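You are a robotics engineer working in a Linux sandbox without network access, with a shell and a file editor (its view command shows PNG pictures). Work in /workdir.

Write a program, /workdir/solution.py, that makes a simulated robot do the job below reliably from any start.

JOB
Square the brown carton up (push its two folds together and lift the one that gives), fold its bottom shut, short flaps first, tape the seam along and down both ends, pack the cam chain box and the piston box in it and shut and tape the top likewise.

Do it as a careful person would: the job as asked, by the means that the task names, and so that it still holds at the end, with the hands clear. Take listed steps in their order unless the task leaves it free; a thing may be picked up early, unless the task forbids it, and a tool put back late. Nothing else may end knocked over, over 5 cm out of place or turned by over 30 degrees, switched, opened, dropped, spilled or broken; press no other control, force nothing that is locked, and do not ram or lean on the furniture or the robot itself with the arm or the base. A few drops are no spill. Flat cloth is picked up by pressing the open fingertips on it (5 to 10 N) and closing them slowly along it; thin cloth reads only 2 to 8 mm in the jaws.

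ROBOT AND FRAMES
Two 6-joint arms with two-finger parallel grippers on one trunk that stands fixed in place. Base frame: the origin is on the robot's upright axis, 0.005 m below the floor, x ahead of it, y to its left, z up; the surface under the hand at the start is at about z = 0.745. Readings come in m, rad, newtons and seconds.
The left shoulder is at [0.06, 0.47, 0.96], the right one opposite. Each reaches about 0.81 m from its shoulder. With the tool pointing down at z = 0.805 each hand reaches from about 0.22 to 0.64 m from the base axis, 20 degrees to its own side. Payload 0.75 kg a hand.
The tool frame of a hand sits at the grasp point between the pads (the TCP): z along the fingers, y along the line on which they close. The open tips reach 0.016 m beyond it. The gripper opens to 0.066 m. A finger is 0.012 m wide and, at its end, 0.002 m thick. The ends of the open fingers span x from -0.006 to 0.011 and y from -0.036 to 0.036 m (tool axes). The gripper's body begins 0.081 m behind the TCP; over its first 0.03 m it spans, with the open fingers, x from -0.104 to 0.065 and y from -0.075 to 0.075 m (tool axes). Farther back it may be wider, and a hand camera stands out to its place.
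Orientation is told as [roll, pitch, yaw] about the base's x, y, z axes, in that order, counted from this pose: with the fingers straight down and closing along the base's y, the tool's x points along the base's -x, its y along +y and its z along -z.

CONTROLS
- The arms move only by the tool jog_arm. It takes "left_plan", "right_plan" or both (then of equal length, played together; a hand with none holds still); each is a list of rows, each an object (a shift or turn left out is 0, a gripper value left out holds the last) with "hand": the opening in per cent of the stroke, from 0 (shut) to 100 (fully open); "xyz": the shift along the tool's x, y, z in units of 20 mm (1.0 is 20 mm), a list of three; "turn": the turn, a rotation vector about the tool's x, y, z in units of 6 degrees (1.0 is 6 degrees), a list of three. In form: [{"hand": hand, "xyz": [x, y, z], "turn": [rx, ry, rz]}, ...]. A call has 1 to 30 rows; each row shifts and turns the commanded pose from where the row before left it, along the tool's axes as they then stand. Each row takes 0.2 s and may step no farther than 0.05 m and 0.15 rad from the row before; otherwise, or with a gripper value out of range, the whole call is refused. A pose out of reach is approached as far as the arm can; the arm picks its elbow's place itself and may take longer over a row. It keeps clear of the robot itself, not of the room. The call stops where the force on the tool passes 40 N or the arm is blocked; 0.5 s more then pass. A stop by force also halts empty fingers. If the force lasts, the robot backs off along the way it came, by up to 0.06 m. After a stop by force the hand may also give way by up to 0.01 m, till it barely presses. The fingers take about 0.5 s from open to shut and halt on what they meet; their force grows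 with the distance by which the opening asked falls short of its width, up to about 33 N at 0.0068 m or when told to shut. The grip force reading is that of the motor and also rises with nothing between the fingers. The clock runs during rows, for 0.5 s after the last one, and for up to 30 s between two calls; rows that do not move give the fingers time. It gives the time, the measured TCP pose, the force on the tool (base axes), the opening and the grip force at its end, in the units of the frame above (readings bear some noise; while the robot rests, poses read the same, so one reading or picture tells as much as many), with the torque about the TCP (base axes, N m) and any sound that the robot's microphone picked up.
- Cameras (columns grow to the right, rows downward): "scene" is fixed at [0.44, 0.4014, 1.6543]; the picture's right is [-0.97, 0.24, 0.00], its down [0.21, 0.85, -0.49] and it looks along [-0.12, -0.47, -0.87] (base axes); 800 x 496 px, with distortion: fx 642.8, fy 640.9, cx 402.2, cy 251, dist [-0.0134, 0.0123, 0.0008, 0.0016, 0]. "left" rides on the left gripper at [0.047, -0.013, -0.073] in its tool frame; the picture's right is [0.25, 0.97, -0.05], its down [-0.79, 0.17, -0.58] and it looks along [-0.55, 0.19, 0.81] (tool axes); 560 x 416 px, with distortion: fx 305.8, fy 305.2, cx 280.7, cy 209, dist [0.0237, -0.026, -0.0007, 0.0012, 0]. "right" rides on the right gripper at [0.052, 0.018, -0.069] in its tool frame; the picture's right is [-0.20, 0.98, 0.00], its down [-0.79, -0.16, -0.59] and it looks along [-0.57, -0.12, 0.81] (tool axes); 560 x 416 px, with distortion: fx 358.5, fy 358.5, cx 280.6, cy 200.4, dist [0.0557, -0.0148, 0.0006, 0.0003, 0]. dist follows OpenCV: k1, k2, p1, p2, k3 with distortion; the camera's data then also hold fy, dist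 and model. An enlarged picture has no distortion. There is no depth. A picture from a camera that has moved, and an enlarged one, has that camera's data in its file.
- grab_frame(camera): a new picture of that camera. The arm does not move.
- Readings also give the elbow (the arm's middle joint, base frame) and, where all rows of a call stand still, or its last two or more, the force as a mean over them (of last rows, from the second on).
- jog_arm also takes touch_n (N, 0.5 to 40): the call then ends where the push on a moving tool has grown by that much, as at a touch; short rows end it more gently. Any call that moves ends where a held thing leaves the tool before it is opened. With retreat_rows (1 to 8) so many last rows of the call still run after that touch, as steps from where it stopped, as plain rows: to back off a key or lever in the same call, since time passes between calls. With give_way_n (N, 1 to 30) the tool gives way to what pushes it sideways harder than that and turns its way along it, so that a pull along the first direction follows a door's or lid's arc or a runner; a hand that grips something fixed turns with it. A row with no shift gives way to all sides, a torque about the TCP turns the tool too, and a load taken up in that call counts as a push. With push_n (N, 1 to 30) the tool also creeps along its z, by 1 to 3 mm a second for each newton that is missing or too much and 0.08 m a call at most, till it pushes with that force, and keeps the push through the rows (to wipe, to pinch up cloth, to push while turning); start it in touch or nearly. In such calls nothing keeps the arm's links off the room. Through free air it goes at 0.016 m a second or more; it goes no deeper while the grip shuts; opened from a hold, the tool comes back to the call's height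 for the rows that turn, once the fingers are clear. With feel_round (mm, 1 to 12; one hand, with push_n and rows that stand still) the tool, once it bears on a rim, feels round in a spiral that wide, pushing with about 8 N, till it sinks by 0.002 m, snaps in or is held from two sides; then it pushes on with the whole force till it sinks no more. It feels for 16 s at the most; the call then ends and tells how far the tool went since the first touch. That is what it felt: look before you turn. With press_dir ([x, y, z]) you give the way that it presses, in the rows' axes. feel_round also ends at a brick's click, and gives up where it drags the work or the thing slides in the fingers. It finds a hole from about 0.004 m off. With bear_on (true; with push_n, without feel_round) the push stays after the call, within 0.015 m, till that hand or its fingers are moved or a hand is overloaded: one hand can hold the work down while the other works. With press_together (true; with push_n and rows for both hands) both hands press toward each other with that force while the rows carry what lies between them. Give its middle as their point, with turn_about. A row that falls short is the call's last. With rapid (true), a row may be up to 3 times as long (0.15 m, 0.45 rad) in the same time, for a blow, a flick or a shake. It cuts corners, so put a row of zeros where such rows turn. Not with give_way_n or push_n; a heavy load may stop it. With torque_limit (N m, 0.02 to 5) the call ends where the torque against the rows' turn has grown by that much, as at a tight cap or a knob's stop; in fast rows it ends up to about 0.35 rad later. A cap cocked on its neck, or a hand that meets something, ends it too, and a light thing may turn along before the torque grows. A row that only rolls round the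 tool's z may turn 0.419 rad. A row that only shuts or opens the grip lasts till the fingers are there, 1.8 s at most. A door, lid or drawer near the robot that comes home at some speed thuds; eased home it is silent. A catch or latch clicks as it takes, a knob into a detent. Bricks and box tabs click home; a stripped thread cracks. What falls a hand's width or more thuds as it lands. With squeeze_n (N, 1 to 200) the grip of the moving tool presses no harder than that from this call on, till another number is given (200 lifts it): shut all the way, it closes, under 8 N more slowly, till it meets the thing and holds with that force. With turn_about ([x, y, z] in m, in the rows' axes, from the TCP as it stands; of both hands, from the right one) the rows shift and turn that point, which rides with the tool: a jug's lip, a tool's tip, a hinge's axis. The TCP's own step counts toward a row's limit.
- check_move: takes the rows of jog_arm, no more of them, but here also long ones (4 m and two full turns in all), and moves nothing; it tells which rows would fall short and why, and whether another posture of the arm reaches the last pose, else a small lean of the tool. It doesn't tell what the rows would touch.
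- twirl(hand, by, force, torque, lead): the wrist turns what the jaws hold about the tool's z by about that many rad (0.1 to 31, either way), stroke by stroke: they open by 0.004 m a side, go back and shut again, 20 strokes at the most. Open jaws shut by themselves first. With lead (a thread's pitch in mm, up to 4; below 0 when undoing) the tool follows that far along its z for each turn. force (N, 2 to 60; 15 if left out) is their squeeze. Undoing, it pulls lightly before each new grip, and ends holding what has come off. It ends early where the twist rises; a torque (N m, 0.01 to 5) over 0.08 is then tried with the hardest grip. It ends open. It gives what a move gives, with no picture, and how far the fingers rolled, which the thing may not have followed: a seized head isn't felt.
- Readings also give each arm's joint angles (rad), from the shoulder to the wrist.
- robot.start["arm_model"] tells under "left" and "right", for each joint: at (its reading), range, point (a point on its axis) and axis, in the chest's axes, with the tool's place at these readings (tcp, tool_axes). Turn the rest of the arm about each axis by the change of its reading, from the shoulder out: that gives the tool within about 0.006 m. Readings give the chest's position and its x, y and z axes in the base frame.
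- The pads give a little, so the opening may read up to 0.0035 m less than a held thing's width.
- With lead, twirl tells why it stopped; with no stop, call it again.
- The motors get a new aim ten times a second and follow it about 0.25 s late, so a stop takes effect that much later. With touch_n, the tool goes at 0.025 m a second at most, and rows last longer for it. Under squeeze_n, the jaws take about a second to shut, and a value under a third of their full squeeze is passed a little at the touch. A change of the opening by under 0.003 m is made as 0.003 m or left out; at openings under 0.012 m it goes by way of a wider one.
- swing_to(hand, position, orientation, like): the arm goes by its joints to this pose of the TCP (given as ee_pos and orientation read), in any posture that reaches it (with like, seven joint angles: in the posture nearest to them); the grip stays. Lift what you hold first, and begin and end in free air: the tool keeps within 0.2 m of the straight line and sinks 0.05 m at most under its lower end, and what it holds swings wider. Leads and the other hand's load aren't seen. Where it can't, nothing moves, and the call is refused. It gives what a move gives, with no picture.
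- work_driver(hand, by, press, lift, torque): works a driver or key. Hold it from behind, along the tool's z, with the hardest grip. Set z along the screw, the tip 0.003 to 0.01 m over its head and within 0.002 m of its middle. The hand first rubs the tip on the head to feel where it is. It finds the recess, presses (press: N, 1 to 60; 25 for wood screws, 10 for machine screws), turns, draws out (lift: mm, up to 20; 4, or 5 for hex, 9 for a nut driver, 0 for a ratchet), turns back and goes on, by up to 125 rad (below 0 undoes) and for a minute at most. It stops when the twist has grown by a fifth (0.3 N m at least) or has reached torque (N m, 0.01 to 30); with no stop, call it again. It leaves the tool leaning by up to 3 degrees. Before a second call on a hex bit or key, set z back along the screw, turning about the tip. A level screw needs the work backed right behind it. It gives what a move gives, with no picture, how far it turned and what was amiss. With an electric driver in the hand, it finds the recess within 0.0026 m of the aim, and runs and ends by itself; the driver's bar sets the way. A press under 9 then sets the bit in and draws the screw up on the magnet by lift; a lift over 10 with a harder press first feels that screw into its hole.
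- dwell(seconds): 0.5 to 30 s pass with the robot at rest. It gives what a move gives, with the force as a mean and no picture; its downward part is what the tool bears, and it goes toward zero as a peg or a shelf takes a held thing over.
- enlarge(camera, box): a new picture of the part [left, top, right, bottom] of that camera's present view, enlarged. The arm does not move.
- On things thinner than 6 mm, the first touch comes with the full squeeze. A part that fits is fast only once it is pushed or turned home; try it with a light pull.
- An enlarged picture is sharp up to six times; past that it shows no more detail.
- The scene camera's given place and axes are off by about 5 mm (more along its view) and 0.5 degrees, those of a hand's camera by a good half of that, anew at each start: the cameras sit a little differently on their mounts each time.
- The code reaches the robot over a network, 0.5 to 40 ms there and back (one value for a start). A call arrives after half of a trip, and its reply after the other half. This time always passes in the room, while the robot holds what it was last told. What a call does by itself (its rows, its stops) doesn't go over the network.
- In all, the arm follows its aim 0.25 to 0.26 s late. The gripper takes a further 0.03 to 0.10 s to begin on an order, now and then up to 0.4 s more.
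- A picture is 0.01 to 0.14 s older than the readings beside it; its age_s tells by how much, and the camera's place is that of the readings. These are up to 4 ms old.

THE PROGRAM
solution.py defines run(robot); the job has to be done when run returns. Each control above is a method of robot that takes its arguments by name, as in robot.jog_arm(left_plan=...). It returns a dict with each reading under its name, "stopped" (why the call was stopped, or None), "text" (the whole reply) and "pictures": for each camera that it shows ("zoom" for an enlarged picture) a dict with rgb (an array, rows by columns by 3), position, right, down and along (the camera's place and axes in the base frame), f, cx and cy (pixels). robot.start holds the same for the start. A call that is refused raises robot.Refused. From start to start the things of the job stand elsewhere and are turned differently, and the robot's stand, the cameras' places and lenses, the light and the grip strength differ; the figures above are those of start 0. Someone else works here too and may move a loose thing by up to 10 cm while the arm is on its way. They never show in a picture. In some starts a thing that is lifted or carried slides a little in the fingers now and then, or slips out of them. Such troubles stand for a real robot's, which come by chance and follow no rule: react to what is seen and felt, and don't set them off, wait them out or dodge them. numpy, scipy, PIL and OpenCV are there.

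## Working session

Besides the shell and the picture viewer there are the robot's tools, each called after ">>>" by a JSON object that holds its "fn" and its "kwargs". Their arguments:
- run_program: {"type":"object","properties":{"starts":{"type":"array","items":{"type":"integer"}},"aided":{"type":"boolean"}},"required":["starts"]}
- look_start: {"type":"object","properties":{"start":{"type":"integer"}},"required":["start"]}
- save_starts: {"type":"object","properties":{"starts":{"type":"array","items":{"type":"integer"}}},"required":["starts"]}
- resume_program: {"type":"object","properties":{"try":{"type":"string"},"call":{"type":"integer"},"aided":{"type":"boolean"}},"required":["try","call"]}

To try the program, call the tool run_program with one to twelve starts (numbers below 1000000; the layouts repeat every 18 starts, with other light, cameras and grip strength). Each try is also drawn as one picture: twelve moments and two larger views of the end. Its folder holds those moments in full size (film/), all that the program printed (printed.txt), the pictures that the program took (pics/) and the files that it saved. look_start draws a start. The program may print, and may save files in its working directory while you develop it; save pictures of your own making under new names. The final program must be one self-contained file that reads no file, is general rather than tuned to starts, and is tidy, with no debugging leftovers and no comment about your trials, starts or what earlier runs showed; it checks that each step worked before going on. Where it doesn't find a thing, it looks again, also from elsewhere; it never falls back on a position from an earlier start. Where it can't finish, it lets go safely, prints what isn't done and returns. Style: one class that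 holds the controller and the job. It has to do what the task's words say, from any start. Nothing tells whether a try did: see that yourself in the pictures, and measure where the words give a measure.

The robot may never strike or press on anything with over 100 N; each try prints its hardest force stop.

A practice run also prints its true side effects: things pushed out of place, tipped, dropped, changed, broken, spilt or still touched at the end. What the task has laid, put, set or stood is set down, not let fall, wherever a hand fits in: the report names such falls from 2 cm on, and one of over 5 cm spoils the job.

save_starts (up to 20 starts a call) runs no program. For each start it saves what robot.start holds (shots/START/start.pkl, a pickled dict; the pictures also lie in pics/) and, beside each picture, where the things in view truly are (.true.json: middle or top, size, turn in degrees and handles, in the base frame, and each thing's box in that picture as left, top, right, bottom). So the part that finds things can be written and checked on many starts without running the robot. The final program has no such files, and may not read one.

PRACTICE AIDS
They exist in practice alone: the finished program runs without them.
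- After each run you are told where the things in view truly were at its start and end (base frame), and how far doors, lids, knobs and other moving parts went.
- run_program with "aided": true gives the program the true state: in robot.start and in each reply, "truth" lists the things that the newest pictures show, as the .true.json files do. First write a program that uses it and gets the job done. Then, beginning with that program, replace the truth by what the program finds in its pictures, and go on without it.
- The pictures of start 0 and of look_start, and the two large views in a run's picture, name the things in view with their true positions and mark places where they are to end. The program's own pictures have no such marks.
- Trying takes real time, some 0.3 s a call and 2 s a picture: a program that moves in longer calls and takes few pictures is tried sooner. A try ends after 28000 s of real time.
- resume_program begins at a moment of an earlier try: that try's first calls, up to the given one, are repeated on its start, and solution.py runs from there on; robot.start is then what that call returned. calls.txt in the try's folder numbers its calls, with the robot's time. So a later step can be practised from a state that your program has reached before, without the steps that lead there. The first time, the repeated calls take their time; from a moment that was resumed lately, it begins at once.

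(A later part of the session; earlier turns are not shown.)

```bash
cd /workdir; cat parts/30_job.py | sed -n 1,420p
```

```text
    # ------------------------------------------------------------------------------ the boxes
    def box_grasp(self, block, leans):
        """The left hand's way down to a box, leaning along it by one of these angles, or None."""
        middle, rotation, half = block
        tcp = level(middle) + (self.table + half[2] + 0.009) * Z
        outward = rotation[:, 0] * np.sign(rotation[:, 0] @ (tcp - SHOULDER["left"]))
        rotations = [frame(toward(-Z, along, lean), -along) for lean in leans for along in (outward, -outward)]
        return self.best_way("left", [[(tcp - 0.09 * rotation[:, 2], rotation), (tcp, rotation)] for rotation in rotations])

    def is_at_hand(self, block):
        return norm(level(block[0] - SHOULDER["left"])) < 0.6 and self.box_grasp(block, (18,)) is not None

    def pick_box(self, name, leans):
        self.find(name)
        way = self.box_grasp(self.blocks[name], leans)
        if way is None:
            raise RuntimeError(f"the {name} is out of reach")
        self.travel("left", way, grip=100)
        half = self.blocks[name][2]
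        self.move_to("left", shifted(way[1], (half[2] + 0.014) * way[1][1][:, 2] / way[1][1][2, 2]))
        self.confirm(name, ["left"])
        self.ease_down("left", way[1])
        self.grip("left", 0, squeeze=10)
        if abs(self.opening("left") - 2 * half[1]) > 0.008:
            self.grip("left", 100)
            raise RuntimeError(f"the fingers missed the {name}")
        self.carried["left"] = name, self.blocks.pop(name), way
        self.held["left"] = np.array([[x, 0, 0.009, norm(half[1:])] for x in (-0.03, 0, 0.03)])
        self.move_to("left", way[0])
        return half

    def release(self, hand, block=None):
        """Opens the fingers; what they held is now at this block, or else about where it was taken."""
        name, origin, _ = self.carried.pop(hand)
        self.blocks[name], self.held[hand], self.load[hand] = block or origin, np.zeros((0, 4)), (0, np.zeros(3))
        self.grip(hand, 100)

    def work_room(self):
        """The blocks that the flat carton passes through, and those that the left hand needs beside the carton."""
        middle, rotation, half = self.blocks["carton"]
        place = self.open_place() + self.table * Z
        passage = [(*pose, half + vec(0.012, 0.012, 0.1)) for pose in between((middle, rotation), (place, rot(-Z * 90 * DEG)), 5)]
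        return passage + [(place + (0.5 + low) * Z, np.eye(3), vec(ahead, aside, 0.5)) for ahead, aside, low in
                          ((0.155, 0.225, 0), (0.06, 0.37, 0), (0.075, 0.48, 0.042), (0.16, 0.38, 0.058))]

    def is_aside(self, block):
        """Whether a box is out of the way and within easy reach."""
        return all(distance(outline(block), room) > 0 for room in self.work_room()) and self.is_at_hand(block)

    def parkings(self, name, *others):
        """The best blocks for a box that is set aside, clear of these other things; the roomiest first."""
        here, _, half = self.blocks[name]
        near = [outline(self.blocks[other]) for other in ("carton", "leaflet", *others) if other in self.blocks]
        points, options = level(np.vstack([self.taken, *near])) + self.table * Z, []
        for x, y, turn in itertools.product(np.arange(0.34, 0.63, 0.015), np.arange(0.09, 0.6, 0.015), (-50, -25, 0, 25, 50)):
            middle = vec(x, y, here[2])
            pose = middle, rot(Z * (heading(middle - SHOULDER["left"]) + turn * DEG))
            room = distance(points, (*pose, half + FINGER_ROOM))
            if room > 0.008:
                options.append((min(room, 0.035) - 0.02 * norm(middle - here), pose))
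        blocks = ((*pose, half) for _, pose in sorted(options, key=lambda option: -option[0])
                  if all(self.is_aside((*shifted(pose, 0.008 * error), half)) for error in (X, -X, Y, -Y)))
        return list(itertools.islice(blocks, 80))

    def parking(self, name):
        """The best block for a box that is set aside, if possible one that leaves another for the other box."""
        other = next(box for box in BOXES if box != name)
        mine = self.parkings(name, other)
        if not mine:
            raise RuntimeError(f"there is no room for the {name}")
        theirs = self.parkings(other) if other in self.blocks and not self.is_aside(self.blocks[other]) else []
        ranks = sorted(itertools.product(range(len(mine)), range(len(theirs))), key=norm)
        return next((mine[i] for i, j in ranks if distance(outline(mine[i]), (*theirs[j][:2], theirs[j][2] + FINGER_ROOM)) > 0.015), mine[0])

    def park_box(self, name):
        middle, rotation, _ = self.parking(name)
        half = self.pick_box(name, (18, 30, 42))
        lean = np.arccos(-self.aim("left")[1][2, 2]) / DEG
        down = level(middle) + (self.table + half[2] + 0.009) * Z, frame(toward(-Z, rotation[:, 0], lean), -rotation[:, 0])
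        self.travel("left", [shifted(down, 0.1 * Z), down])
        self.move_to("left", shifted(down, 0.07 * Z))
        self.ease_down("left", down)
        self.release("left", (down[0] - 0.009 * Z, rotation, half))
        self.move_by("left", 0.1 * Z)

    def is_over_carton(self, point):
        return (abs((point - self.middle) @ np.c_[self.u, self.v]) < (HALF_LENGTH, HALF_WIDTH)).all()

    def is_packed(self, name):
        """Whether a patch of the box's colour stands out from the carton's floor."""
        floor = np.array([level(self.middle) + along * self.u + across * self.v + (self.table + 0.035) * Z
                          for along in np.linspace(-0.11, 0.11, 45) for across in np.linspace(-0.075, 0.075, 31)])
        for aside in (0, 0.04, -0.04):
            for view in self.look("left", self.middle - 0.1 * self.u + aside * self.v + 0.36 * Z, self.middle):
                pixels = project(view, floor)[0]
                clear = lookup(view.clear, pixels) > 0
                if clear.mean() > 0.6:
                    red, green, blue = np.log(lookup(cv2.blur(view.rgb, (3, 3)), pixels[clear]) + 6.0).T
                    hue, contrast = (blue - red, 0.85) if BOXES[name][1] == "blue" else (red - 2 * green + blue, 0.3)
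                    return np.percentile(hue, 98) - np.median(hue) > contrast
        raise RuntimeError("the carton's floor is not to be seen")

    def lay_in(self, name, lean):
        """Lays a box along one side of the carton's floor, clear of where the short flaps swing.

        The gripper's body is nearly as wide as the carton, so it stays in the middle and the hand leans.
        """
        self.rest("right")
        self.look("right", self.middle + 0.3 * self.u - 0.15 * self.v + 0.32 * Z, self.middle)
        half = self.pick_box(name, (18,))
        rotation = rot(lean * DEG * self.u) @ frame(toward(-Z, self.u, 18), -self.u)
        height = 0.008 + (half[2] + 0.009) * np.cos(lean * DEG) + half[1] * abs(np.sin(lean * DEG))
        down = level(self.middle) + 0.0955 * (rotation[:, 2] @ self.v) * self.v + (self.table + height) * Z, rotation
        way = [(down[0] + 0.21 * Z - 0.02 * self.u, rot(-22 * DEG * self.v) @ rotation), shifted(down, 0.06 * Z - 0.005 * self.u), down]
        self.travel("left", way)
        self.confirm("carton", ["right"])
        self.move_to("left", *way[1:], step=0.01)
        self.release("left")
        self.move_to("left", *way[1::-1], step=0.012)
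        self.find("carton")

    def pack(self, name, lean):
        if not self.is_packed(name):
            self.lay_in(name, lean)
            if not self.is_packed(name):
                raise RuntimeError(f"the {name} is not in the carton")
        self.packed.add(name)
        del self.blocks[name]

    # ------------------------------------------------------------------------------ squaring up
    def open_place(self):
        """Where the flat carton is opened: both hands reach its folds there, and the gun is not in their way."""
        middle, rotation, half = self.gun_home
        return vec(self.bench_x, np.clip(middle[1] + abs(rotation[1]) @ half + 0.36, -0.075, -0.01), 0)

    def floor(self):
        """The middle of the wall that the lying carton rests on."""
        return level(self.middle) - SHORT_WALL / 2 * np.cos(self.corner * DEG) * self.u + self.table * Z

    def drag_way(self, hand, press, shift, turn):
        """The hand's way that shifts and turns the flat carton by pressing on this point of it, or None."""
        points = [self.middle + shift * t + rot(Z * turn * t * t) @ press for t in np.linspace(0, 1, 7)]
        points = [points[0] + 0.06 * Z, *points, points[-1] + 0.06 * Z]
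        outward = [rot(Z * aside * DEG) @ unit(level(points[0] - SHOULDER[hand])) for aside in (0, 30, -30)]
        return self.best_way(hand, [[tip_at(point, frame(toward(-Z, way, lean), -way)) for point in points] for lean in (15, 30, 45) for way in outward])

    def drag_flat(self):
        """Slides the flat carton under the fingertips to where both hands can reach its folds."""
        shift, turn = self.open_place() - level(self.middle), wrap(-90 * DEG - heading(self.u))
        presses = {"left": -0.18 * self.u - 0.04 * self.v, "right": 0.085 * self.u + 0.006 * Z}
        for press in presses.values():  # the hands keep off the deck
            press += np.clip(0.32 - self.middle[0] - press[0], 0, 0.12 - press @ self.v) * self.v
        ways = {hand: self.drag_way(hand, presses[hand], shift, turn) for hand in HANDS}
        if not all(ways[hand] and norm(level(ways[hand][0][0] - SHOULDER[hand])) < 0.7 for hand in HANDS):
            # The nearer hand first brings it within the other's reach.
            hand, shift, turn = "left" if self.middle[1] > 0 else "right", shift / 2, 0
            ways = {hand: self.drag_way(hand, 0.003 * Z, shift, turn)}
        if not all(ways.values()):
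            raise RuntimeError("the carton is out of reach")
        for hand, way in ways.items():
            self.travel(hand, way, grip=0)
        self.confirm("carton", HANDS)
        self.move({hand: [shifted(way[1], 0.008 * Z)] for hand, way in ways.items()}, step=0.008)
        self.press_down(ways, 0.004)
        self.move({hand: [shifted(pose, self.aim(hand)[0] - way[1][0]) for pose in way[2:]] for hand, way in ways.items()}, step=0.008)
        self.place_carton(self.middle + shift, rot(Z * turn) @ self.u)
        self.find("carton")

    def open_folds(self):
        """Pushes the two folds together and lifts the right one along its arc till the walls stand upright."""
        floor, u, v, start = self.floor(), self.u, self.v, self.corner
        rotation = {hand: frame(toward(-Z, SIDE[hand] * u, 45), -v) for hand in HANDS}
        raised = dict.fromkeys(HANDS, 0)  # by how much a hand must aim higher to meet its fold

        def at_fold(hand, push, angle=start, height=0):
            diagonal = LONG_WALL * u + SHORT_WALL * toward(u, Z, angle)
            point = push * u + 0.004 * Z if hand == "left" else diagonal - push * unit(diagonal) + 0.005 * Z
            return tip_at(floor - LONG_WALL / 2 * u + point + (height + raised[hand]) * Z, rotation[hand])

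        for hand in HANDS:
            self.travel(hand, [at_fold(hand, -0.022, height=0.07), at_fold(hand, -0.022, 2), at_fold(hand, 0.01, 90)], grip=0)
        self.confirm("carton", HANDS)
        self.doubts = [("lying", corner, self.folds) for corner in (2, 25, 55, 90, 120)]
        self.move({hand: [at_fold(hand, -0.022)] for hand in HANDS}, step=0.008)
        if start < 5:  # the folds are only a few millimetres high, so each hand feels for the table first
            self.press_down(HANDS, 0.003)
            wanted = {hand: self.tip(hand)[2] + {"left": 0.003, "right": 0.009}[hand] for hand in HANDS}
            raised = {hand: self.tip(hand)[2] - self.table - 0.0015 for hand in HANDS}
            for push in (-0.022, -0.016, -0.01, -0.005):
                self.move({hand: [at_fold(hand, push)] for hand in HANDS}, step=0.003)
                raised = {hand: raised[hand] + 0.6 * (wanted[hand] - self.tip(hand)[2]) for hand in HANDS}
        self.move({"left": [at_fold("left", 0.005)], "right": [at_fold("right", 0)]}, step=0.004)
        push = 0.006
        for angle in start + vec(0, 0, 1, 2, 3, 5, 8, 12, 18, 28):  # pushes hard, but short of the arms' force stop
            self.move_to("right", at_fold("right", push, angle), step=0.004)
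            spare = 28 - max(map(self.force, HANDS))
            push = min(push + np.clip(spare / 2000, -0.004, 0.005), np.interp(angle, (10, 30), (0.028, 0.015)))
        self.move_to("right", *[at_fold("right", 0.01, angle) for angle in np.linspace(start + 28, 90, 5)[1:]], step=0.008)
        self.corner = 90
        self.place_carton(floor, u)

    def set_creases(self):
        """Leans the walls well past upright, so that they do not spring back flat."""
        floor, u, v = self.floor(), self.u, self.v

        def on_top(angle, press):
            return tip_at(floor - 0.06 * u + SHORT_WALL * toward(u, Z, angle) + (0.007 - press) * Z, frame(toward(-Z, u, 37), -v))

        self.move_by("left", 0.05 * Z - 0.04 * u)
        self.travel("left", [on_top(94, -0.04), on_top(94, 0), on_top(130, 0)])
        self.move_to("left", on_top(94, 0.005), step=0.008)
        self.move_by("right", -0.06 * self.aim("right")[1][:, 2], step=0.01)
        self.move_to("left", *[on_top(angle, 0.004) for angle in (105, 115, 123, 130)], step=0.008)
        self.dwell(3)
        self.move_to("left", *[on_top(angle, 0.003) for angle in (123, 115, 105, 92)], step=0.008)
        self.move_by("left", 0.05 * Z, step=0.008)
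        self.corner = 97

    def square_up(self):
        self.open_folds()
        self.set_creases()
        self.find("carton")

    # ------------------------------------------------------------------------------ turning the carton
    def work_place(self):
        """Where the carton is shut, and its heading: askew, so that each hand has a side and an end to itself."""
        return vec(self.bench_x, np.interp(self.bench_x, BENCH_X, (-0.088, -0.072)), 0), np.interp(self.bench_x, BENCH_X, (-50.5, -47)) * DEG

    def turn_place(self):
        return vec(self.bench_x + 0.015, 0, 0), -90 * DEG

    def is_at(self, place, yaw, slack):
        return norm(level(self.middle - place)) < slack and abs(wrap(heading(self.u) - yaw)) * HALF_LENGTH < slack

    def clamp_and_move(self, clamp, stations, force):
        """Takes the carton's ends between the open hands, which squares it, goes through the stations and lets go.

        clamp(hand, station) gives the pose in which the hand touches its end and the way that it presses.
        """
        ways = {}
        for hand in ("right", "left"):
            touches = [clamp(hand, station) for station in stations]
            (first, inward), (last, back) = touches[0], touches[-1]
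            ways[hand] = [shifted(first, 0.03 * Z - 0.035 * inward), shifted(first, -0.02 * inward), first,
                          *[pressing(self.base[hand], pose, force * direction) for pose, direction in touches],
                          last, shifted(last, -0.012 * back), shifted(last, 0.045 * Z - 0.035 * back)]
            self.travel(hand, ways[hand], grip=100)
        self.confirm("carton", HANDS)
        self.move({hand: way[1:4] for hand, way in ways.items()}, step=0.005)
        self.move({hand: way[4:-3] for hand, way in ways.items()}, step=0.008, turn=0.08)
        self.move({hand: way[-3:] for hand, way in ways.items()}, step=0.006)

    def shift_carton(self, place, yaw):
        """Slides the carton to this place and heading, with two opposite corners caught between the open fingers."""

        def clamp(hand, station):
            share, lift = station
            axes = rot(Z * (heading(self.u) + share * wrap(yaw - heading(self.u))))
            inward, aside = SIDE[hand] * axes[:, 0], SIDE[hand] * axes[:, 1]
            corner = self.middle + share * level(place - self.middle) - HALF_LENGTH * inward + HALF_WIDTH * aside
            rotation = frame(toward(toward(inward, aside, -25), -Z, 36), -Z)
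            return tip_at(corner + 0.011 * inward - 0.028 * aside + (0.03 + lift) * Z, rotation), toward(inward, aside, -25)

        self.clamp_and_move(clamp, [(0, 0), *[(share, 0.006) for share in np.linspace(0, 1, 7)], (1, 0)], force=4)
        self.place_carton(place, rot(Z * yaw) @ X)
        self.find("carton")

    def quarter_turn(self, posture):
        """Rolls the carton about its length between the open hands: what faced the robot comes to face up."""
        rolls = (0, 90) if posture == "lying" else (-90, 0)  # the hands are level when the carton stands
        held = {"bottom up": vec(0, 0, 0.008), "lying": vec(0, -0.008, -0.01), "top up": vec(0, -0.028, 0.008)}[posture]
        place, yaw = self.turn_place()
        end = place + (self.table + MIDDLE_HEIGHT[posture]) * Z

        def clamp(hand, station):
            share, lifted = station
            axes = rot(Z * (heading(self.u) + share * wrap(yaw - heading(self.u))))
            point = self.middle + share * (end - self.middle) + axes @ rot(-X * share * 90 * DEG) @ held
            point = level(point) + (self.table + 0.2) * Z if lifted else point
            inward, roll = SIDE[hand] * axes[:, 0], np.interp(share, (0, 1), rolls)
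            return tip_at(point - inward * HALF_LENGTH, rot(-axes[:, 0] * roll * DEG) @ frame(toward(inward, -Z, 6), -Z)), inward

        turned = posture, 90, self.folds[::-1] if posture == "lying" else self.folds
        self.doubts = [self.carton_state(), turned]
        self.clamp_and_move(clamp, [(0, False), *[(share, True) for share in np.linspace(0, 1, 10)], (1, False)], force=8)
        self.posture, self.corner, self.folds = self.doubts.pop()
        self.place_carton(end, rot(Z * yaw) @ X)
        self.find("carton")

    # ------------------------------------------------------------------------------ flaps
    def on_flap(self, inward, hinge, angle, radius, rotation):
        """The pose with the fingertips on the outside of a flap that is folded by this angle."""
        return tip_at(self.middle + hinge + radius * toward(Z, inward, angle) + 0.003 * toward(-inward, Z, angle), rotation)

    def on_lid(self, along, across, height, rotation):
        return tip_at(self.middle + along * self.u + across * self.v + (HALF_HEIGHT + height) * Z, rotation)

    def fold_short_flaps(self):
        """Folds both at once, so that the pushes cancel, and far past level, since card springs back."""

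        def push(hand, angle, radius=0.05):
            inward = SIDE[hand] * self.u
            rotation = frame(toward(inward, -Z, np.interp(angle, (0, 150), (60, 78))), -self.u)
            return self.on_flap(inward, 0.047 * Z - 0.1215 * inward, angle, radius, rotation)

        ways = {hand: [push(hand, -30, 0.06)] + [push(hand, angle) for angle in np.linspace(0, 150, 12)] for hand in HANDS}
        for hand in HANDS:
            self.travel(hand, ways[hand], grip=100)
        self.confirm("carton", HANDS)
        self.doubts = [self.carton_state(), (self.posture, self.corner, np.array([(0, 45, 0, 45), self.folds[1]]))]
        self.folds[0, 1::2] = 88
        self.move(ways, step=0.007)
        self.dwell(25)
        self.move({hand: way[-2:5:-1] + [shifted(way[6], 0.07 * Z), shifted(way[6], 0.1 * Z + 0.06 * level(SHOULDER[hand] - self.middle))]
                   for hand, way in ways.items()}, step=0.01)
        self.find("carton")

    def fold_long_flaps(self):
        """Folds both at once and leaves the left hand holding them down, a finger on each."""
        u, v = self.u, self.v
        rotation = {"left": frame(0.45 * u - 0.5 * v - 0.75 * Z, -Z), "right": frame(toward(v, -Z, 38), -Z)}
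        along = {"left": -0.01, "right": 0.005}
        ways = {hand: [self.on_flap(-SIDE[hand] * v, 0.05 * Z + SIDE[hand] * 0.087 * v + along[hand] * u, angle, 0.06, rotation[hand])
                       for angle in (-35, *np.linspace(-10, 91, 8))] for hand in HANDS}
        self.travel("left", ways["left"], grip=0)
        self.travel("right", ways["right"], grip=100)
        self.confirm("carton", HANDS)
        self.move(ways, step=0.007)
        self.dwell(25)
        astride = frame(toward(-Z, toward(u, -v, 25), 45), -Z)
        self.move_to("left", *ways["left"][-2:3:-1], step=0.01)
        self.move_to("left", self.on_lid(-0.085, 0.04, 0.09, astride))
        self.move_to("left", self.on_lid(-0.085, 0.015, 0.075, astride), grip=100, step=0.005)
        self.move_to("left", self.on_lid(-0.085, 0, 0.03, astride), self.on_lid(-0.085, 0, -0.018, astride), step=0.006)
        self.move_by("right", 0.05 * Z - 0.03 * v + 0.02 * u)
        self.folds[0] = 90
        self.place_carton(self.middle, u)
        views = self.look("right", self.middle + 0.2 * u - 0.16 * v + 0.3 * Z, self.middle) + [self.snap("left"), self.snap("scene")]
        if not self.note("carton", views) or self.folds[0, ::2].min() < 80:
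            raise RuntimeError("the long flaps are not down")

    # ------------------------------------------------------------------------------ tape
    def gun_rotation(self, ahead, lean):
        """The hand's rotation with the gun nose down, its handle leaning so many degrees ahead."""
        return frame(np.cross(Z, ahead), toward(-Z, -ahead, lean)) @ self.gun_in_hand[1].T

    def gun_way(self, block):
        """The hand's way from the lying gun's handle till it stands on its nose; lifted level it would turn in the jaws."""
        middle, axes, _ = block
        tcp = middle + axes @ GUN_GRIP
        aside = unit(level(tcp - SHOULDER["right"])) * (8 * DEG + self.offset["right"][3])  # spares the forearm's stop
        grasp = tcp, rot(aside) @ axes @ GUN_IN_TOOL
        inside = (rot(Y * (aside @ axes[:, 1])) @ GUN_IN_TOOL).T
        self.gun_in_hand = -inside @ GUN_GRIP, inside
        toe = inside @ (GUN_TOE - GUN_GRIP)
        pivot = level(tcp + grasp[1] @ toe) + (self.table + 0.002) * Z
        upright = pivot, self.gun_rotation(rot(Z * 130 * DEG) @ unit(level(pivot - SHOULDER["right"])), 35)
        return [grasp] + [(pivot - rotation @ toe, rotation) for _, rotation in between(grasp, upright, 10)]

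    def take_gun(self):
        self.find("gun", hands=("right",))
        way_home, way = self.gun_way(self.gun_home), self.gun_way(self.blocks["gun"])
        inside = self.gun_in_hand[1]
        self.travel("right", [shifted(way[0], 0.08 * Z), *way], grip=80, wrist=-1)
        self.move_to("right", shifted(way[0], 0.043 * Z))
        self.confirm("gun", ["right"])
        self.ease_down("right", way[0])
        self.grip("right", 0)
        if abs(self.opening("right") - 2 * HANDLE_HALF[1]) > 0.005:
            self.grip("right", 100)
            raise RuntimeError("the fingers missed the gun's handle")
        del self.blocks["gun"]
        self.carried["right"] = "gun", self.gun_home, way_home
        self.move_to("right", *way[1:])
        self.load["right"] = 0.26, inside @ (0.02 * X - GUN_GRIP)
        cover = [(ROLL, 0.06), (ROLLER, 0.03), (vec(0.09, -0.03, 0), 0.035), (GUN_GRIP - 0.05 * X, 0.025), (GUN_GRIP - 0.09 * X, 0.025)]
        self.held["right"] = np.array([[*inside @ (place - GUN_GRIP), radius] for place, radius in cover])
        self.move_by("right", 0.08 * Z)

    def put_gun_back(self):
        way = self.carried["right"][2][::-1]
        self.travel("right", [shifted(way[0], 0.08 * Z), *way], wrist=-1)
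        self.move_to("right", way[0], step=0.01)
        self.load["right"] = 0, np.zeros(3)
        self.move_to("right", *way[1:])
        self.release("right")
        self.move_by("right", 0.08 * Z)

    def roller_in_hand(self):
        return self.gun_in_hand[0] + self.gun_in_hand[1] @ ROLLER

    def rolling(self, along, down, facing, lean, force=0, gap=0):
        """The pose with the gun's roller pressing with this force on the carton's outline along the seam.

        The point lies so far along u from the middle and down from the lid. The surface there faces so many
        degrees from up toward -u, the way that the gun goes.
        """
        normal, point, inside = toward(Z, -self.u, facing), self.roller_in_hand(), self.gun_in_hand[1]
        # If the gun has swerved away from the wrist, the hand makes up for only a part, lest the arm straighten.
        rotation = self.gun_rotation(-self.u, lean) @ rot(-Y * 0.6 * max(inside[2, 0], 0))
        if facing == 90 and lean > 50:  # low down, the gun is banked to lift the gripper clear of the deck
            rotation = rot(-self.u * np.interp(self.middle[2], (0.783, 0.825), (12, 0)) * DEG) @ rotation
        gap += ROLLER_RADIUS + 0.5 * TAPE_HALF * abs(normal @ rotation @ inside[:, 2])
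        roller = self.middle + along * self.u + (HALF_HEIGHT - down) * Z + gap * normal
        return pressing(self.base["right"], (roller - rotation @ point, rotation), -force * normal, point)

    def dab(self, place, force):
        """Presses the roller on an end, at a place as rolling takes it, and gives how far down it landed.

        The dab slants downward, since friction then helps the grip. By its miss the next one's aim is corrected.
        """
        along, down, facing, lean = place
        self.sounds = ""
        self.move_to("right", shifted(self.rolling(along, down - 0.006, facing, lean, gap=0.006), -self.miss),
                     shifted(self.rolling(*place, force), -self.miss), step=0.004, turn=0.03)
        self.find_grip()
        position, rotation = self.pose("right")
        miss = position + rotation @ self.roller_in_hand() - self.middle - (HALF_HEIGHT - down) * Z
        self.move_to("right", shifted(self.rolling(*place, gap=0.008), -self.miss), step=0.006)
        self.miss = np.clip(self.miss + 0.5 * (miss - (miss @ self.u) * self.u), -0.015, 0.015)
```

```bash
cd /workdir; cat parts/30_job.py | sed -n 420,620p
```

```text
        self.miss = np.clip(self.miss + 0.5 * (miss - (miss @ self.u) * self.u), -0.015, 0.015)
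        return down - miss[2]

    def dab_end(self, side, lean):
        """Sticks the tape on the far end (side 1) from below or on the near end (-1) from above. Tells whether any stuck.

        Each place is dabbed ever harder till the tape is heard, except by the edge, where it may lie already.
        """
        self.miss, least, most, stuck = -0.005 * Z, 3.5, 7.5, []
        for down in (0.051, 0.031, 0.012)[::side]:
            for force in np.arange(least, most, 0.5)[:None if down > 0.02 else 1]:
                if any(abs(depth - down) < 0.0075 for depth in stuck):
                    break
                depth = self.dab((side * HALF_LENGTH, min(down, 0.049), -side * 90, lean), force)
                if "rip" in self.sounds:
                    least, most, stuck = force, force + 2, stuck + [depth]
        return bool(stuck)

    def roll_on(self, *places):
        """Rolls the tape on along the lid, and presses again where it is not heard to run off."""
        for along in places:
            self.sounds = ""
            for force in (5, 6, 7, 8):
                self.move_to("right", self.rolling(along, 0, 0, 8, force), step=0.004)
                if "rip" in self.sounds:
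                    break
                self.move_to("right", self.rolling(along, 0, 0, 8, gap=0.006), step=0.004)
                self.find_grip()
            else:
                raise RuntimeError("the tape does not stick to the lid")

    def tape_seam(self):
        """Runs the tape up the far end, along the seam and down the near end, and cuts it there."""
        u, v, end, rolling = self.u, self.v, HALF_LENGTH, self.rolling
        # On the ends the gun lies as flat as the room allows: the grip can then press it hardest.
        far, near = np.interp(self.bench_x, BENCH_X, (-40, -56)), np.interp(self.middle[2], (0.783, 0.83), (64, 73))
        self.travel("right", [rolling(end, 0, -60, -30, gap=0.04), rolling(end, 0.04, -90, far, gap=0.012), rolling(0, 0, 0, 0),
                              rolling(-end, 0.04, 90, near, gap=0.012)], wrist=-1)
        self.find_grip()
        self.move_to("right", rolling(end, 0.025, -90, far, gap=0.015), step=0.012)
        if not self.dab_end(1, far):
            raise RuntimeError("the tape does not stick to the far end")
        self.move_to("right", rolling(end, 0, -55, -28, gap=0.012), rolling(end, 0, -20, 0, gap=0.014), step=0.008)
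        self.find_grip()
        self.move_to("right", rolling(end - 0.012, 0, 0, 8, gap=0.006), rolling(end - 0.012, 0, 0, 8, 5), step=0.004, turn=0.03)
        self.find_grip()
        self.roll_on(0.078, 0.044, 0.012)
        beside = frame(0.55 * u - 0.55 * v - 0.63 * Z, -Z)
        self.move_by("left", 0.05 * Z)
        self.move_to("left", shifted(self.aim("left"), 0.11 * v - 0.02 * u), self.on_lid(-0.04, 0.12, 0.035, beside), grip=0)
        self.roll_on(-0.022, -0.055)
        hold = self.on_lid(0.04, 0.058, 0, beside)
        self.move_to("left", shifted(hold, 0.025 * Z))
        self.move_to("left", hold, pressing(self.base["left"], hold, -11 * Z), step=0.006)
        self.roll_on(-0.085, 0.009 - end)
        self.move_to("right", rolling(0.01 - end, 0, 0, 10, gap=0.006), rolling(-end, 0, 30, 35, gap=0.014),
                     rolling(-end, 0, 60, near - 4, gap=0.014), step=0.008)
        self.find_grip()
        self.dab_end(-1, near)
        self.sounds = ""
        self.move_to("right", rolling(-end, 0.03, 90, 42, gap=0.008), step=0.008, turn=0.05)
        for lean in range(39, 23, -3):
            self.find_grip()
            self.move_to("right", rolling(-end, 0.038, 90, lean, 3), step=0.004, turn=0.03)
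            if "snap" in self.sounds:
                break
        self.move_to("right", rolling(-end, 0.035, 90, lean, gap=0.025), rolling(-end, 0, 70, 30, gap=0.06), step=0.008)
        self.move_to("left", hold, shifted(hold, 0.035 * Z), step=0.012)

    def shut_and_tape(self):
        self.fold_long_flaps()
        self.take_gun()
        self.tape_seam()
        self.put_gun_back()
        views = self.find("carton")
        for hand in HANDS:
            end = self.middle - SIDE[hand] * HALF_LENGTH * self.u + 0.04 * Z
            views += self.look(hand, end - 0.15 * SIDE[hand] * self.u - 0.04 * self.v + 0.24 * Z, end)
        if (self.tape_shows(views) < 0.1).any():
            raise RuntimeError("the tape does not run all along the seam and down both ends")
        self.taped.add(self.posture)
        self.folds[0] = 90
        self.place_carton(self.middle, self.u)

    # ------------------------------------------------------------------------------ the job
    def stages(self):
        """The job's stages in their order, each a list of steps: its preparations and last its aim.

        A step is what it is called, whether it is done, and what does it.
        """
        def placing(place, slack):
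            return "placing the carton", lambda: self.is_at(*place(), slack), lambda: self.shift_carton(*place())

        def turning(what, posture):
            return what, lambda: self.posture == posture, lambda: self.quarter_turn(posture)

        def parking(name):
            return f"setting the {name} aside", lambda: self.is_aside(self.blocks[name]), lambda: self.park_box(name)

        def packing(name, lean):
            yield f"fetching the {name}", lambda: self.is_at_hand(self.blocks[name]), lambda: self.park_box(name)
            yield f"packing the {name}", lambda: name in self.packed, lambda: self.pack(name, lean)

        def folding(side):
            return f"folding the {side}'s short flaps", lambda: self.folds[0, 1::2].min() > 82, self.fold_short_flaps

        def taping(side):
            return f"shutting and taping the {side}", lambda: side + " up" in self.taped, self.shut_and_tape

        flat = "placing the flat carton", lambda: self.corner > 5 or self.is_at(self.open_place(), -90 * DEG, 0.02), self.drag_flat
        return [[("finding the things", lambda: self.bench_x is not None, self.survey)],
                [parking("piston box"), parking("cam chain box"), flat, ("squaring the carton up", lambda: self.corner > 70, self.square_up)],
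                [turning("standing it bottom up", "bottom up")],
                [folding("bottom")],
                [folding("bottom"), placing(self.work_place, 0.012), taping("bottom")],
                [placing(self.turn_place, 0.025), turning("laying it on its side", "lying")],
                [turning("standing it top up", "top up")],
                [placing(self.work_place, 0.009), *packing("cam chain box", 20)],
                [placing(self.work_place, 0.015), *packing("piston box", -16)],
                [folding("top")],
                [folding("top"), placing(self.work_place, 0.015), taping("top")]]

    def withdraw(self, hand):
        """Backs the hand off the carton or whatever else it is close to."""
        for _ in range(3):
            position, rotation = self.aim(hand)
            if not self.load[hand][0] or (position - self.middle) @ self.u > -HALF_LENGTH:
                break
            upright = self.gun_rotation(-self.u, 25)  # lifted as it lies at the near end, the gun would overstretch the arm
            position = position + (rotation - upright) @ self.roller_in_hand() + 0.015 * (Z - self.u)
            if self.attempt(self.move_to, hand, (position, upright), step=0.008, turn=0.05):
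                break
        position, rotation = self.aim(hand)
        inside = self.posture != "lying" and self.is_over_carton(position)
        back = 0.04 * Z if inside else 0.02 * unit(level(position - self.middle)) if hand in self.carried else -0.035 * rotation[:, 2]
        for shift in (back, *[0.04 * Z] * 5):
            balls = self.arm_balls(hand, self.goal[hand])
            if min(block_distance(balls, block).min() for block in self.blocks.values()) > 0.02 or not self.attempt(self.move_by, hand, shift):
                return

    def set_down(self, hand):
        """Puts what the hand holds back where it was taken."""
        name, _, way = self.carried[hand]
        if self.opening(hand) < 0.01:
            self.release(hand)
        elif name == "gun":
            self.put_gun_back()
        else:
            self.travel(hand, way)
            self.move_to(hand, way[1], step=0.012)
            self.release(hand)
            self.move_to(hand, way[0])

    def clear_hands(self):
        """Leaves the hands empty and out of the way."""
        self.dwell(1)
        self.anchor()
        if self.middle is not None:
            self.withdraw("right")
            self.withdraw("left")
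        for hand in ("left", "right") * 2:
            if hand not in self.carried or self.attempt(self.set_down, hand):
                self.attempt(self.rest, hand)

    def attempt(self, action, *arguments, **options):
        """Runs an action and tells whether it went through."""
        try:
            action(*arguments, **options)
        except (RuntimeError, self.robot.Refused) as trouble:
            print(f"Trouble: {trouble}.")
            return False
        return True

    def work_through(self, steps):
        """Does a stage, starting again from what is seen after any trouble. Tells whether its aim was reached."""
        tries, reached = [0] * len(steps), steps[-1][1]
        while not reached() and tries[-1] < TRIES:
            due = next(k for k, (_, done, _) in enumerate(steps) if tries[k] < TRIES and not done())
            tries[due] += 1
            if not self.attempt(steps[due][2]):
                self.clear_hands()
                if self.bench_x is not None and not any(self.attempt(self.find, "carton") for _ in range(2)):
                    return False
        return reached()

    def run(self):
        left_over = [steps[-1][0] for steps in itertools.dropwhile(self.work_through, self.stages())]
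        self.clear_hands()
        print("Not done: " + "; ".join(left_over) + "." if left_over else "The carton is packed and taped.")


def run(robot):
    CartonPacker(robot).run()
```

```bash
cd /workdir; cat parts/00_head.py
```

```text
"""Squares up a flat carton, shuts and tapes its bottom, packs two boxes and shuts and tapes its top.

Lengths are in metres. A pose is a pair (position, rotation matrix) in the base frame. The carton's
level axes are u (along its seam, toward the robot's right) and v (across it, away from the robot).
A step that fails raises RuntimeError.
"""
import functools
import itertools
from types import SimpleNamespace

import cv2
import numpy as np
from scipy import sparse
from scipy.spatial.transform import Rotation

X, Y, Z = np.eye(3)
DEG = np.pi / 180
ORIGIN = np.zeros(3), np.eye(3)

# The robot
HANDS = ("left", "right")
SIDE = {"left": 1, "right": -1}
OTHER = {"left": "right", "right": "left"}
SHOULDER = {hand: np.array([0.06, 0.47 * SIDE[hand], 0.96]) for hand in HANDS}
DRAWN_BASE = {hand: (SHOULDER[hand], np.eye(3)) for hand in HANDS}  # as the readings have it
JOINT_SIGN = {"left": np.array([-1, 1, 1, -1, 1, -1]), "right": np.ones(6)}
JOINT_LOW = np.array([-3.054, -1.815, 0.035, -3.054, -1.8326, -3.054])
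JOINT_HIGH = np.array([3.054, 1.2217, 3.1067, 3.054, 2.199, 3.054])
UPPER_ARM = np.array([0.0595, 0, 0.3])
FOREARM = 0.3
WRIST_TO_TCP = 0.1997
EASY_REACH = 0.55  # from the shoulder to the wrist
JOINT_FRICTION = np.array([3.6, 10.8, 5.9, 3.5, 4.8, 5]) * 1e-3  # rad by which an unloaded joint stops short
LOAD_FRICTION = 0.2  # the share of its load that a joint loses to friction
JOINT_SAG = np.array([0, 3.5, 1.95, 9.7, 5.7, 8.6]) * 1e-3  # rad per N m of the arm's own weight
JOINT_STIFFNESS = np.array([123, 135, 200, 30, 68, 25])  # N m per rad
TOOL_DOWN = np.diag([-1.0, 1, -1])
FINGERTIP = np.array([0.003, 0, 0.016])
FINGER_ROOM = np.array([0, 0.02, 0.1])  # what the open fingers need round a box
FINGER_CORNERS = np.array([(-5, -1, 18), (10, -1, 18), (-5, 4, 18), (10, 4, 18),
                           (-31, -2, -56), (29, -2, -56), (-31, 20, -56), (29, 20, -56)]) * 1e-3
DECK = (np.array([0, 0, 0.81]), np.eye(3), np.array([0.185, 0.6, 0.025]))

# What the self-calibration expects: the spread of the joints' offsets, of their play, of the arms' bases and the cameras' mounts
OFFSET_SPREAD = np.array([15, 12, 8, 50, 15, 30]) * 1e-3
PLAY_SPREAD = np.array([1, 1, 1.5, 3, 2, 3]) * 1e-3
BASE_SPREAD = np.repeat((0.0015, 0.004), 3)
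MOUNT_SPREAD = {"left": (0.003, 0.005), "right": (0.003, 0.005), "scene": (0.01, 0.01)}
SURVEY = {  # a camera's place, its roll in degrees and the sign of the wrist's bend: postures that tell the offsets apart
    "left": [(0.4, 0.1, 1.05, -90, 1), (0.2, 0.1, 0.95, 180, 1), (0.4, 0, 1.15, 90, 1), (0.2, 0.4, 1.05, 90, 1),
             (0.3, 0.3, 1.05, 90, 1), (0.3, 0.3, 1.05, -90, -1), (0.3, 0.3, 1.3, -90, -1)],
    "right": [(0.2, 0.1, 1.05, -90, 1), (0.4, -0.3, 1.15, 180, 1), (0.4, -0.4, 1.05, 180, 1), (0.2, -0.6, 0.95, 180, 1),
              (0.4, -0.4, 1.15, 0, 1), (0.2, 0.1, 1.05, -90, -1), (0.4, -0.4, 1.15, 0, -1)]}

TRIES = 4  # of each stage of the job
FOUND = 0.5  # the share of a thing's outline that must lie on edges in the pictures

# The carton, measured from the middle of its walls
HALF_LENGTH, HALF_WIDTH, HALF_HEIGHT = 0.1235, 0.0885, 0.0535
LONG_WALL, SHORT_WALL, FLAP = 0.24, 0.17, 0.086
CARD, FLAP_REACH = 0.0035, 0.137
HINGES = 0.0505, 0.047  # of the long flaps and of the short ones
BENCH_X = 0.34, 0.395  # how far ahead of the robot it is shut, at least and at most
OUTERMOST = np.array([  # for each of the two: how far the carton and the hands reach out from there, and how high
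    [(156, -422, 151), (190, -350, 120), (212, -300, 78), (145, -270, 0), (145, 0, 0), (145, 190, 0), (193, 193, 137)],
    [(188, -409, 93), (287, -367, 187), (231, -279, 50), (145, -270, 0), (145, 0, 0), (145, 190, 0), (193, 193, 137)]]) * 1e-3
MIDDLE_HEIGHT = {"lying": HALF_WIDTH, "bottom up": FLAP_REACH, "top up": HALF_HEIGHT}

# The tape gun, in its own axes: x from the handle to the nose, z up from the plate that it lies on
GUN_HALF = np.array([0.1535, 0.0625, 0.029])
GUN_GRIP = np.array([-0.048, -0.0175, -0.003])
GUN_TOE = np.array([0.146, -0.058, -0.029])
GUN_IN_TOOL = np.diag([1.0, -1, -1])
ROLL = np.array([0.0365, 0.009, 0])
ROLLER = np.array([0.1412, -0.0505, 0])
ROLL_RADIUS, HUB_RADIUS, ROLLER_RADIUS, TAPE_HALF = 0.054, 0.0377, 0.012, 0.024
HANDLE, HANDLE_HALF = np.array([-0.088, -0.0175, -0.001]), np.array([0.0655, 0.011, 0.017])

# The other things: the boxes' sizes and colours, and the half sizes of the leaflet's face and how far it leans back
BOXES = {"cam chain box": (np.array([0.106, 0.05, 0.027]), "red"), "piston box": (np.array([0.072, 0.052, 0.05]), "blue")}
LEAFLET_HALF, LEAFLET_LEAN = np.array([0.001, 0.21, 0.15]), 30


# ---------------------------------------------------------------------------------- geometry
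def vec(*values):
    return np.array(values, float)


def norm(a):
    return np.linalg.norm(a, axis=-1)


def unit(a):
    return a / np.linalg.norm(a, axis=-1, keepdims=True)


def rot(vector):
    """The rotation matrix of a rotation vector."""
    return cv2.Rodrigues(np.asarray(vector, float))[0]


def rotvec(matrix):
    return Rotation.from_matrix(matrix).as_rotvec()


def wrap(angle):
    return (angle + np.pi) % (2 * np.pi) - np.pi


def level(a):
    return a * vec(1, 1, 0)


def heading(a):
    return np.arctan2(a[1], a[0])


def toward(a, b, degrees):
    """The direction a, turned by so many degrees toward the direction b at right angles to it."""
    return a * np.cos(degrees * DEG) + b * np.sin(degrees * DEG)


def frame(z, x):
    """The rotation with this z axis whose x axis is nearest to x."""
    z = unit(z)
    y = unit(np.cross(z, x))
    return np.column_stack([np.cross(y, z), y, z])


def tip_at(point, rotation):
    """The tool pose that has the fingertips at this point."""
    return point - rotation @ FINGERTIP, rotation


def composed(outer, inner):
    """A pose that is given in the axes of another, in the axes in which that one is given."""
    return outer[0] + outer[1] @ inner[0], outer[1] @ inner[1]


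def nudged(pose, change):
    """The pose after a shift along its own axes and a turn about them, given as six numbers."""
    return composed(pose, (change[:3], rot(change[3:6])))


def shifted(pose, shift):
    return pose[0] + shift, pose[1]


def between(a, b, count):
    """So many evenly spaced poses after a, the last one being b."""
    turn = rotvec(b[1] @ a[1].T)
    return [(a[0] + (b[0] - a[0]) * t, rot(turn * t) @ a[1]) for t in np.arange(1, count + 1) / count]


def steps_between(a, b, step, turn):
    return int(max(norm(b[0] - a[0]) / step, norm(rotvec(b[1] @ a[1].T)) / turn) - 1e-6) + 1


def block_distance(balls, block):
    """How far each ball (x, y, z, radius) is from a block (middle, rotation, half sizes)."""
    middle, rotation, half = block
    out = abs((balls[:, :3] - middle) @ rotation) - half
    return norm(np.maximum(out, 0)) + np.minimum(out.max(1), 0) - balls[:, 3]


def distance(points, block):
    """How far the nearest of the points is from a block."""
    return block_distance(np.c_[points, np.zeros(len(points))], block).min()


# ---------------------------------------------------------------------------------- arm model
def chain(base, q):
    """The tool's pose, and a point and the axis of every joint, for an arm whose shoulder has the pose base."""
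    shoulder, turn = base[0], base[1] @ rot(Z * q[0])
    upper = turn @ rot(Y * q[1])
    elbow = shoulder + upper @ UPPER_ARM
    fore = upper @ rot(Y * q[2])
    wrist = elbow + FOREARM * fore[:, 2]
    rolled = fore @ rot(Z * q[3])
    tool = rolled @ rot(Y * q[4]) @ rot(Z * q[5])
    points = np.array([shoulder, shoulder, elbow, wrist, wrist, wrist])
    axes = np.array([turn[:, 2], turn[:, 1], turn[:, 1], fore[:, 2], rolled[:, 1], tool[:, 2]])
    return (wrist + WRIST_TO_TCP * tool[:, 2], tool), points, axes


def forward(base, q):
    return chain(base, q)[0]


def jacobian(base, q):
    (tcp, _), points, axes = chain(base, q)
    return np.hstack([np.cross(axes, tcp - points), axes]).T


def inverse(base, pose):
    """The joint angles that give this pose with the elbow up: one set for each way of the wrist."""
    wrist = (pose[0] - WRIST_TO_TCP * pose[1][:, 2] - base[0]) @ base[1]
    upper, crook = norm(UPPER_ARM), np.arctan2(UPPER_ARM[0], UPPER_ARM[2])
    cosine = (wrist @ wrist - upper ** 2 - FOREARM ** 2) / (2 * upper * FOREARM)
    if abs(cosine) > 0.99:
        return []
    bend = np.arccos(cosine)
    q1, q3 = heading(wrist), bend + crook
    q2 = np.arctan2(norm(wrist[:2]), wrist[2]) - np.arctan2(FOREARM * np.sin(bend), upper + FOREARM * cosine) - crook
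    rest = (base[1] @ rot(Z * q1) @ rot(Y * (q2 + q3))).T @ pose[1]
    q4, q5, q6 = heading(rest[:, 2]), np.arccos(np.clip(rest[2, 2], -1, 1)), np.arctan2(rest[2, 1], -rest[2, 0])
    return [vec(q1, q2, q3, q4, q5, q6), vec(q1, q2, q3, wrap(q4 + np.pi), -q5, wrap(q6 + np.pi))]


def weight_torque(base, q):
    """The torque that the arm's own weight puts on each joint."""
    (_, tool), points, axes = chain(base, q)
    shoulder, elbow, wrist = points[1:4]
    masses = vec(0, 0.8, 0.32, 0.41, 0.115, 0.6)
    places = np.array([shoulder, shoulder + 0.69 * (elbow - shoulder), elbow + 0.35 * (wrist - elbow),
                       elbow + 0.84 * (wrist - elbow), wrist + 0.047 * tool[:, 2], wrist + tool @ vec(-0.025, 0, 0.11)])
    moments = np.array([masses[j:] @ (places[j:] - points[j]) for j in range(6)])
    return (axes * np.cross(moments, -9.81 * Z)).sum(1)


def pressing(base, pose, force, point=FINGERTIP):
    """The aim with which the soft arm, held at this pose, presses with this force at a point of the tool."""
    give = np.zeros(6)
    for q in inverse(base, pose)[:1]:
        slope = jacobian(base, q)
        give = slope @ (slope.T @ np.r_[force, np.cross(pose[1] @ point, force)] / JOINT_STIFFNESS)
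    return pose[0] + give[:3], rot(give[3:]) @ pose[1]


def gripper_balls(opening):
    """Balls (x, y, z, radius) in the tool's axes that cover the gripper and its cameras."""
    finger = [(-0.001, 0.001, 0.014, 0.002), (0.007, 0.001, 0.014, 0.002), (-0.003, 0.002, 0.003, 0.005),
              (0.007, 0.002, 0.003, 0.005), (-0.007, 0.004, -0.012, 0.007), (0.008, 0.004, -0.012, 0.007),
              (-0.013, 0.006, -0.03, 0.009), (0.011, 0.006, -0.03, 0.009), (-0.019, 0.009, -0.052, 0.012),
              (0.017, 0.009, -0.052, 0.012), (0, 0.009, -0.07, 0.02)]
    balls = [(x, side * (opening / 2 + y), z, r) for side in (-1, 1) for x, y, z, r in finger]
    balls += [(x, y, -0.096, 0.016) for x in (-0.008, 0.008) for y in np.linspace(-0.062, 0.062, 7)]
    balls += [(-0.02, 0, -0.108, 0.031), (-0.094, 0, -0.112, 0.031), (-0.06, 0, -0.125, 0.016),
              (0.05, -0.012, -0.071, 0.016), (0.05, 0.012, -0.071, 0.016), (0, 0, -0.15, 0.032), (0, 0, -0.2, 0.04)]
    return np.array(balls)
```

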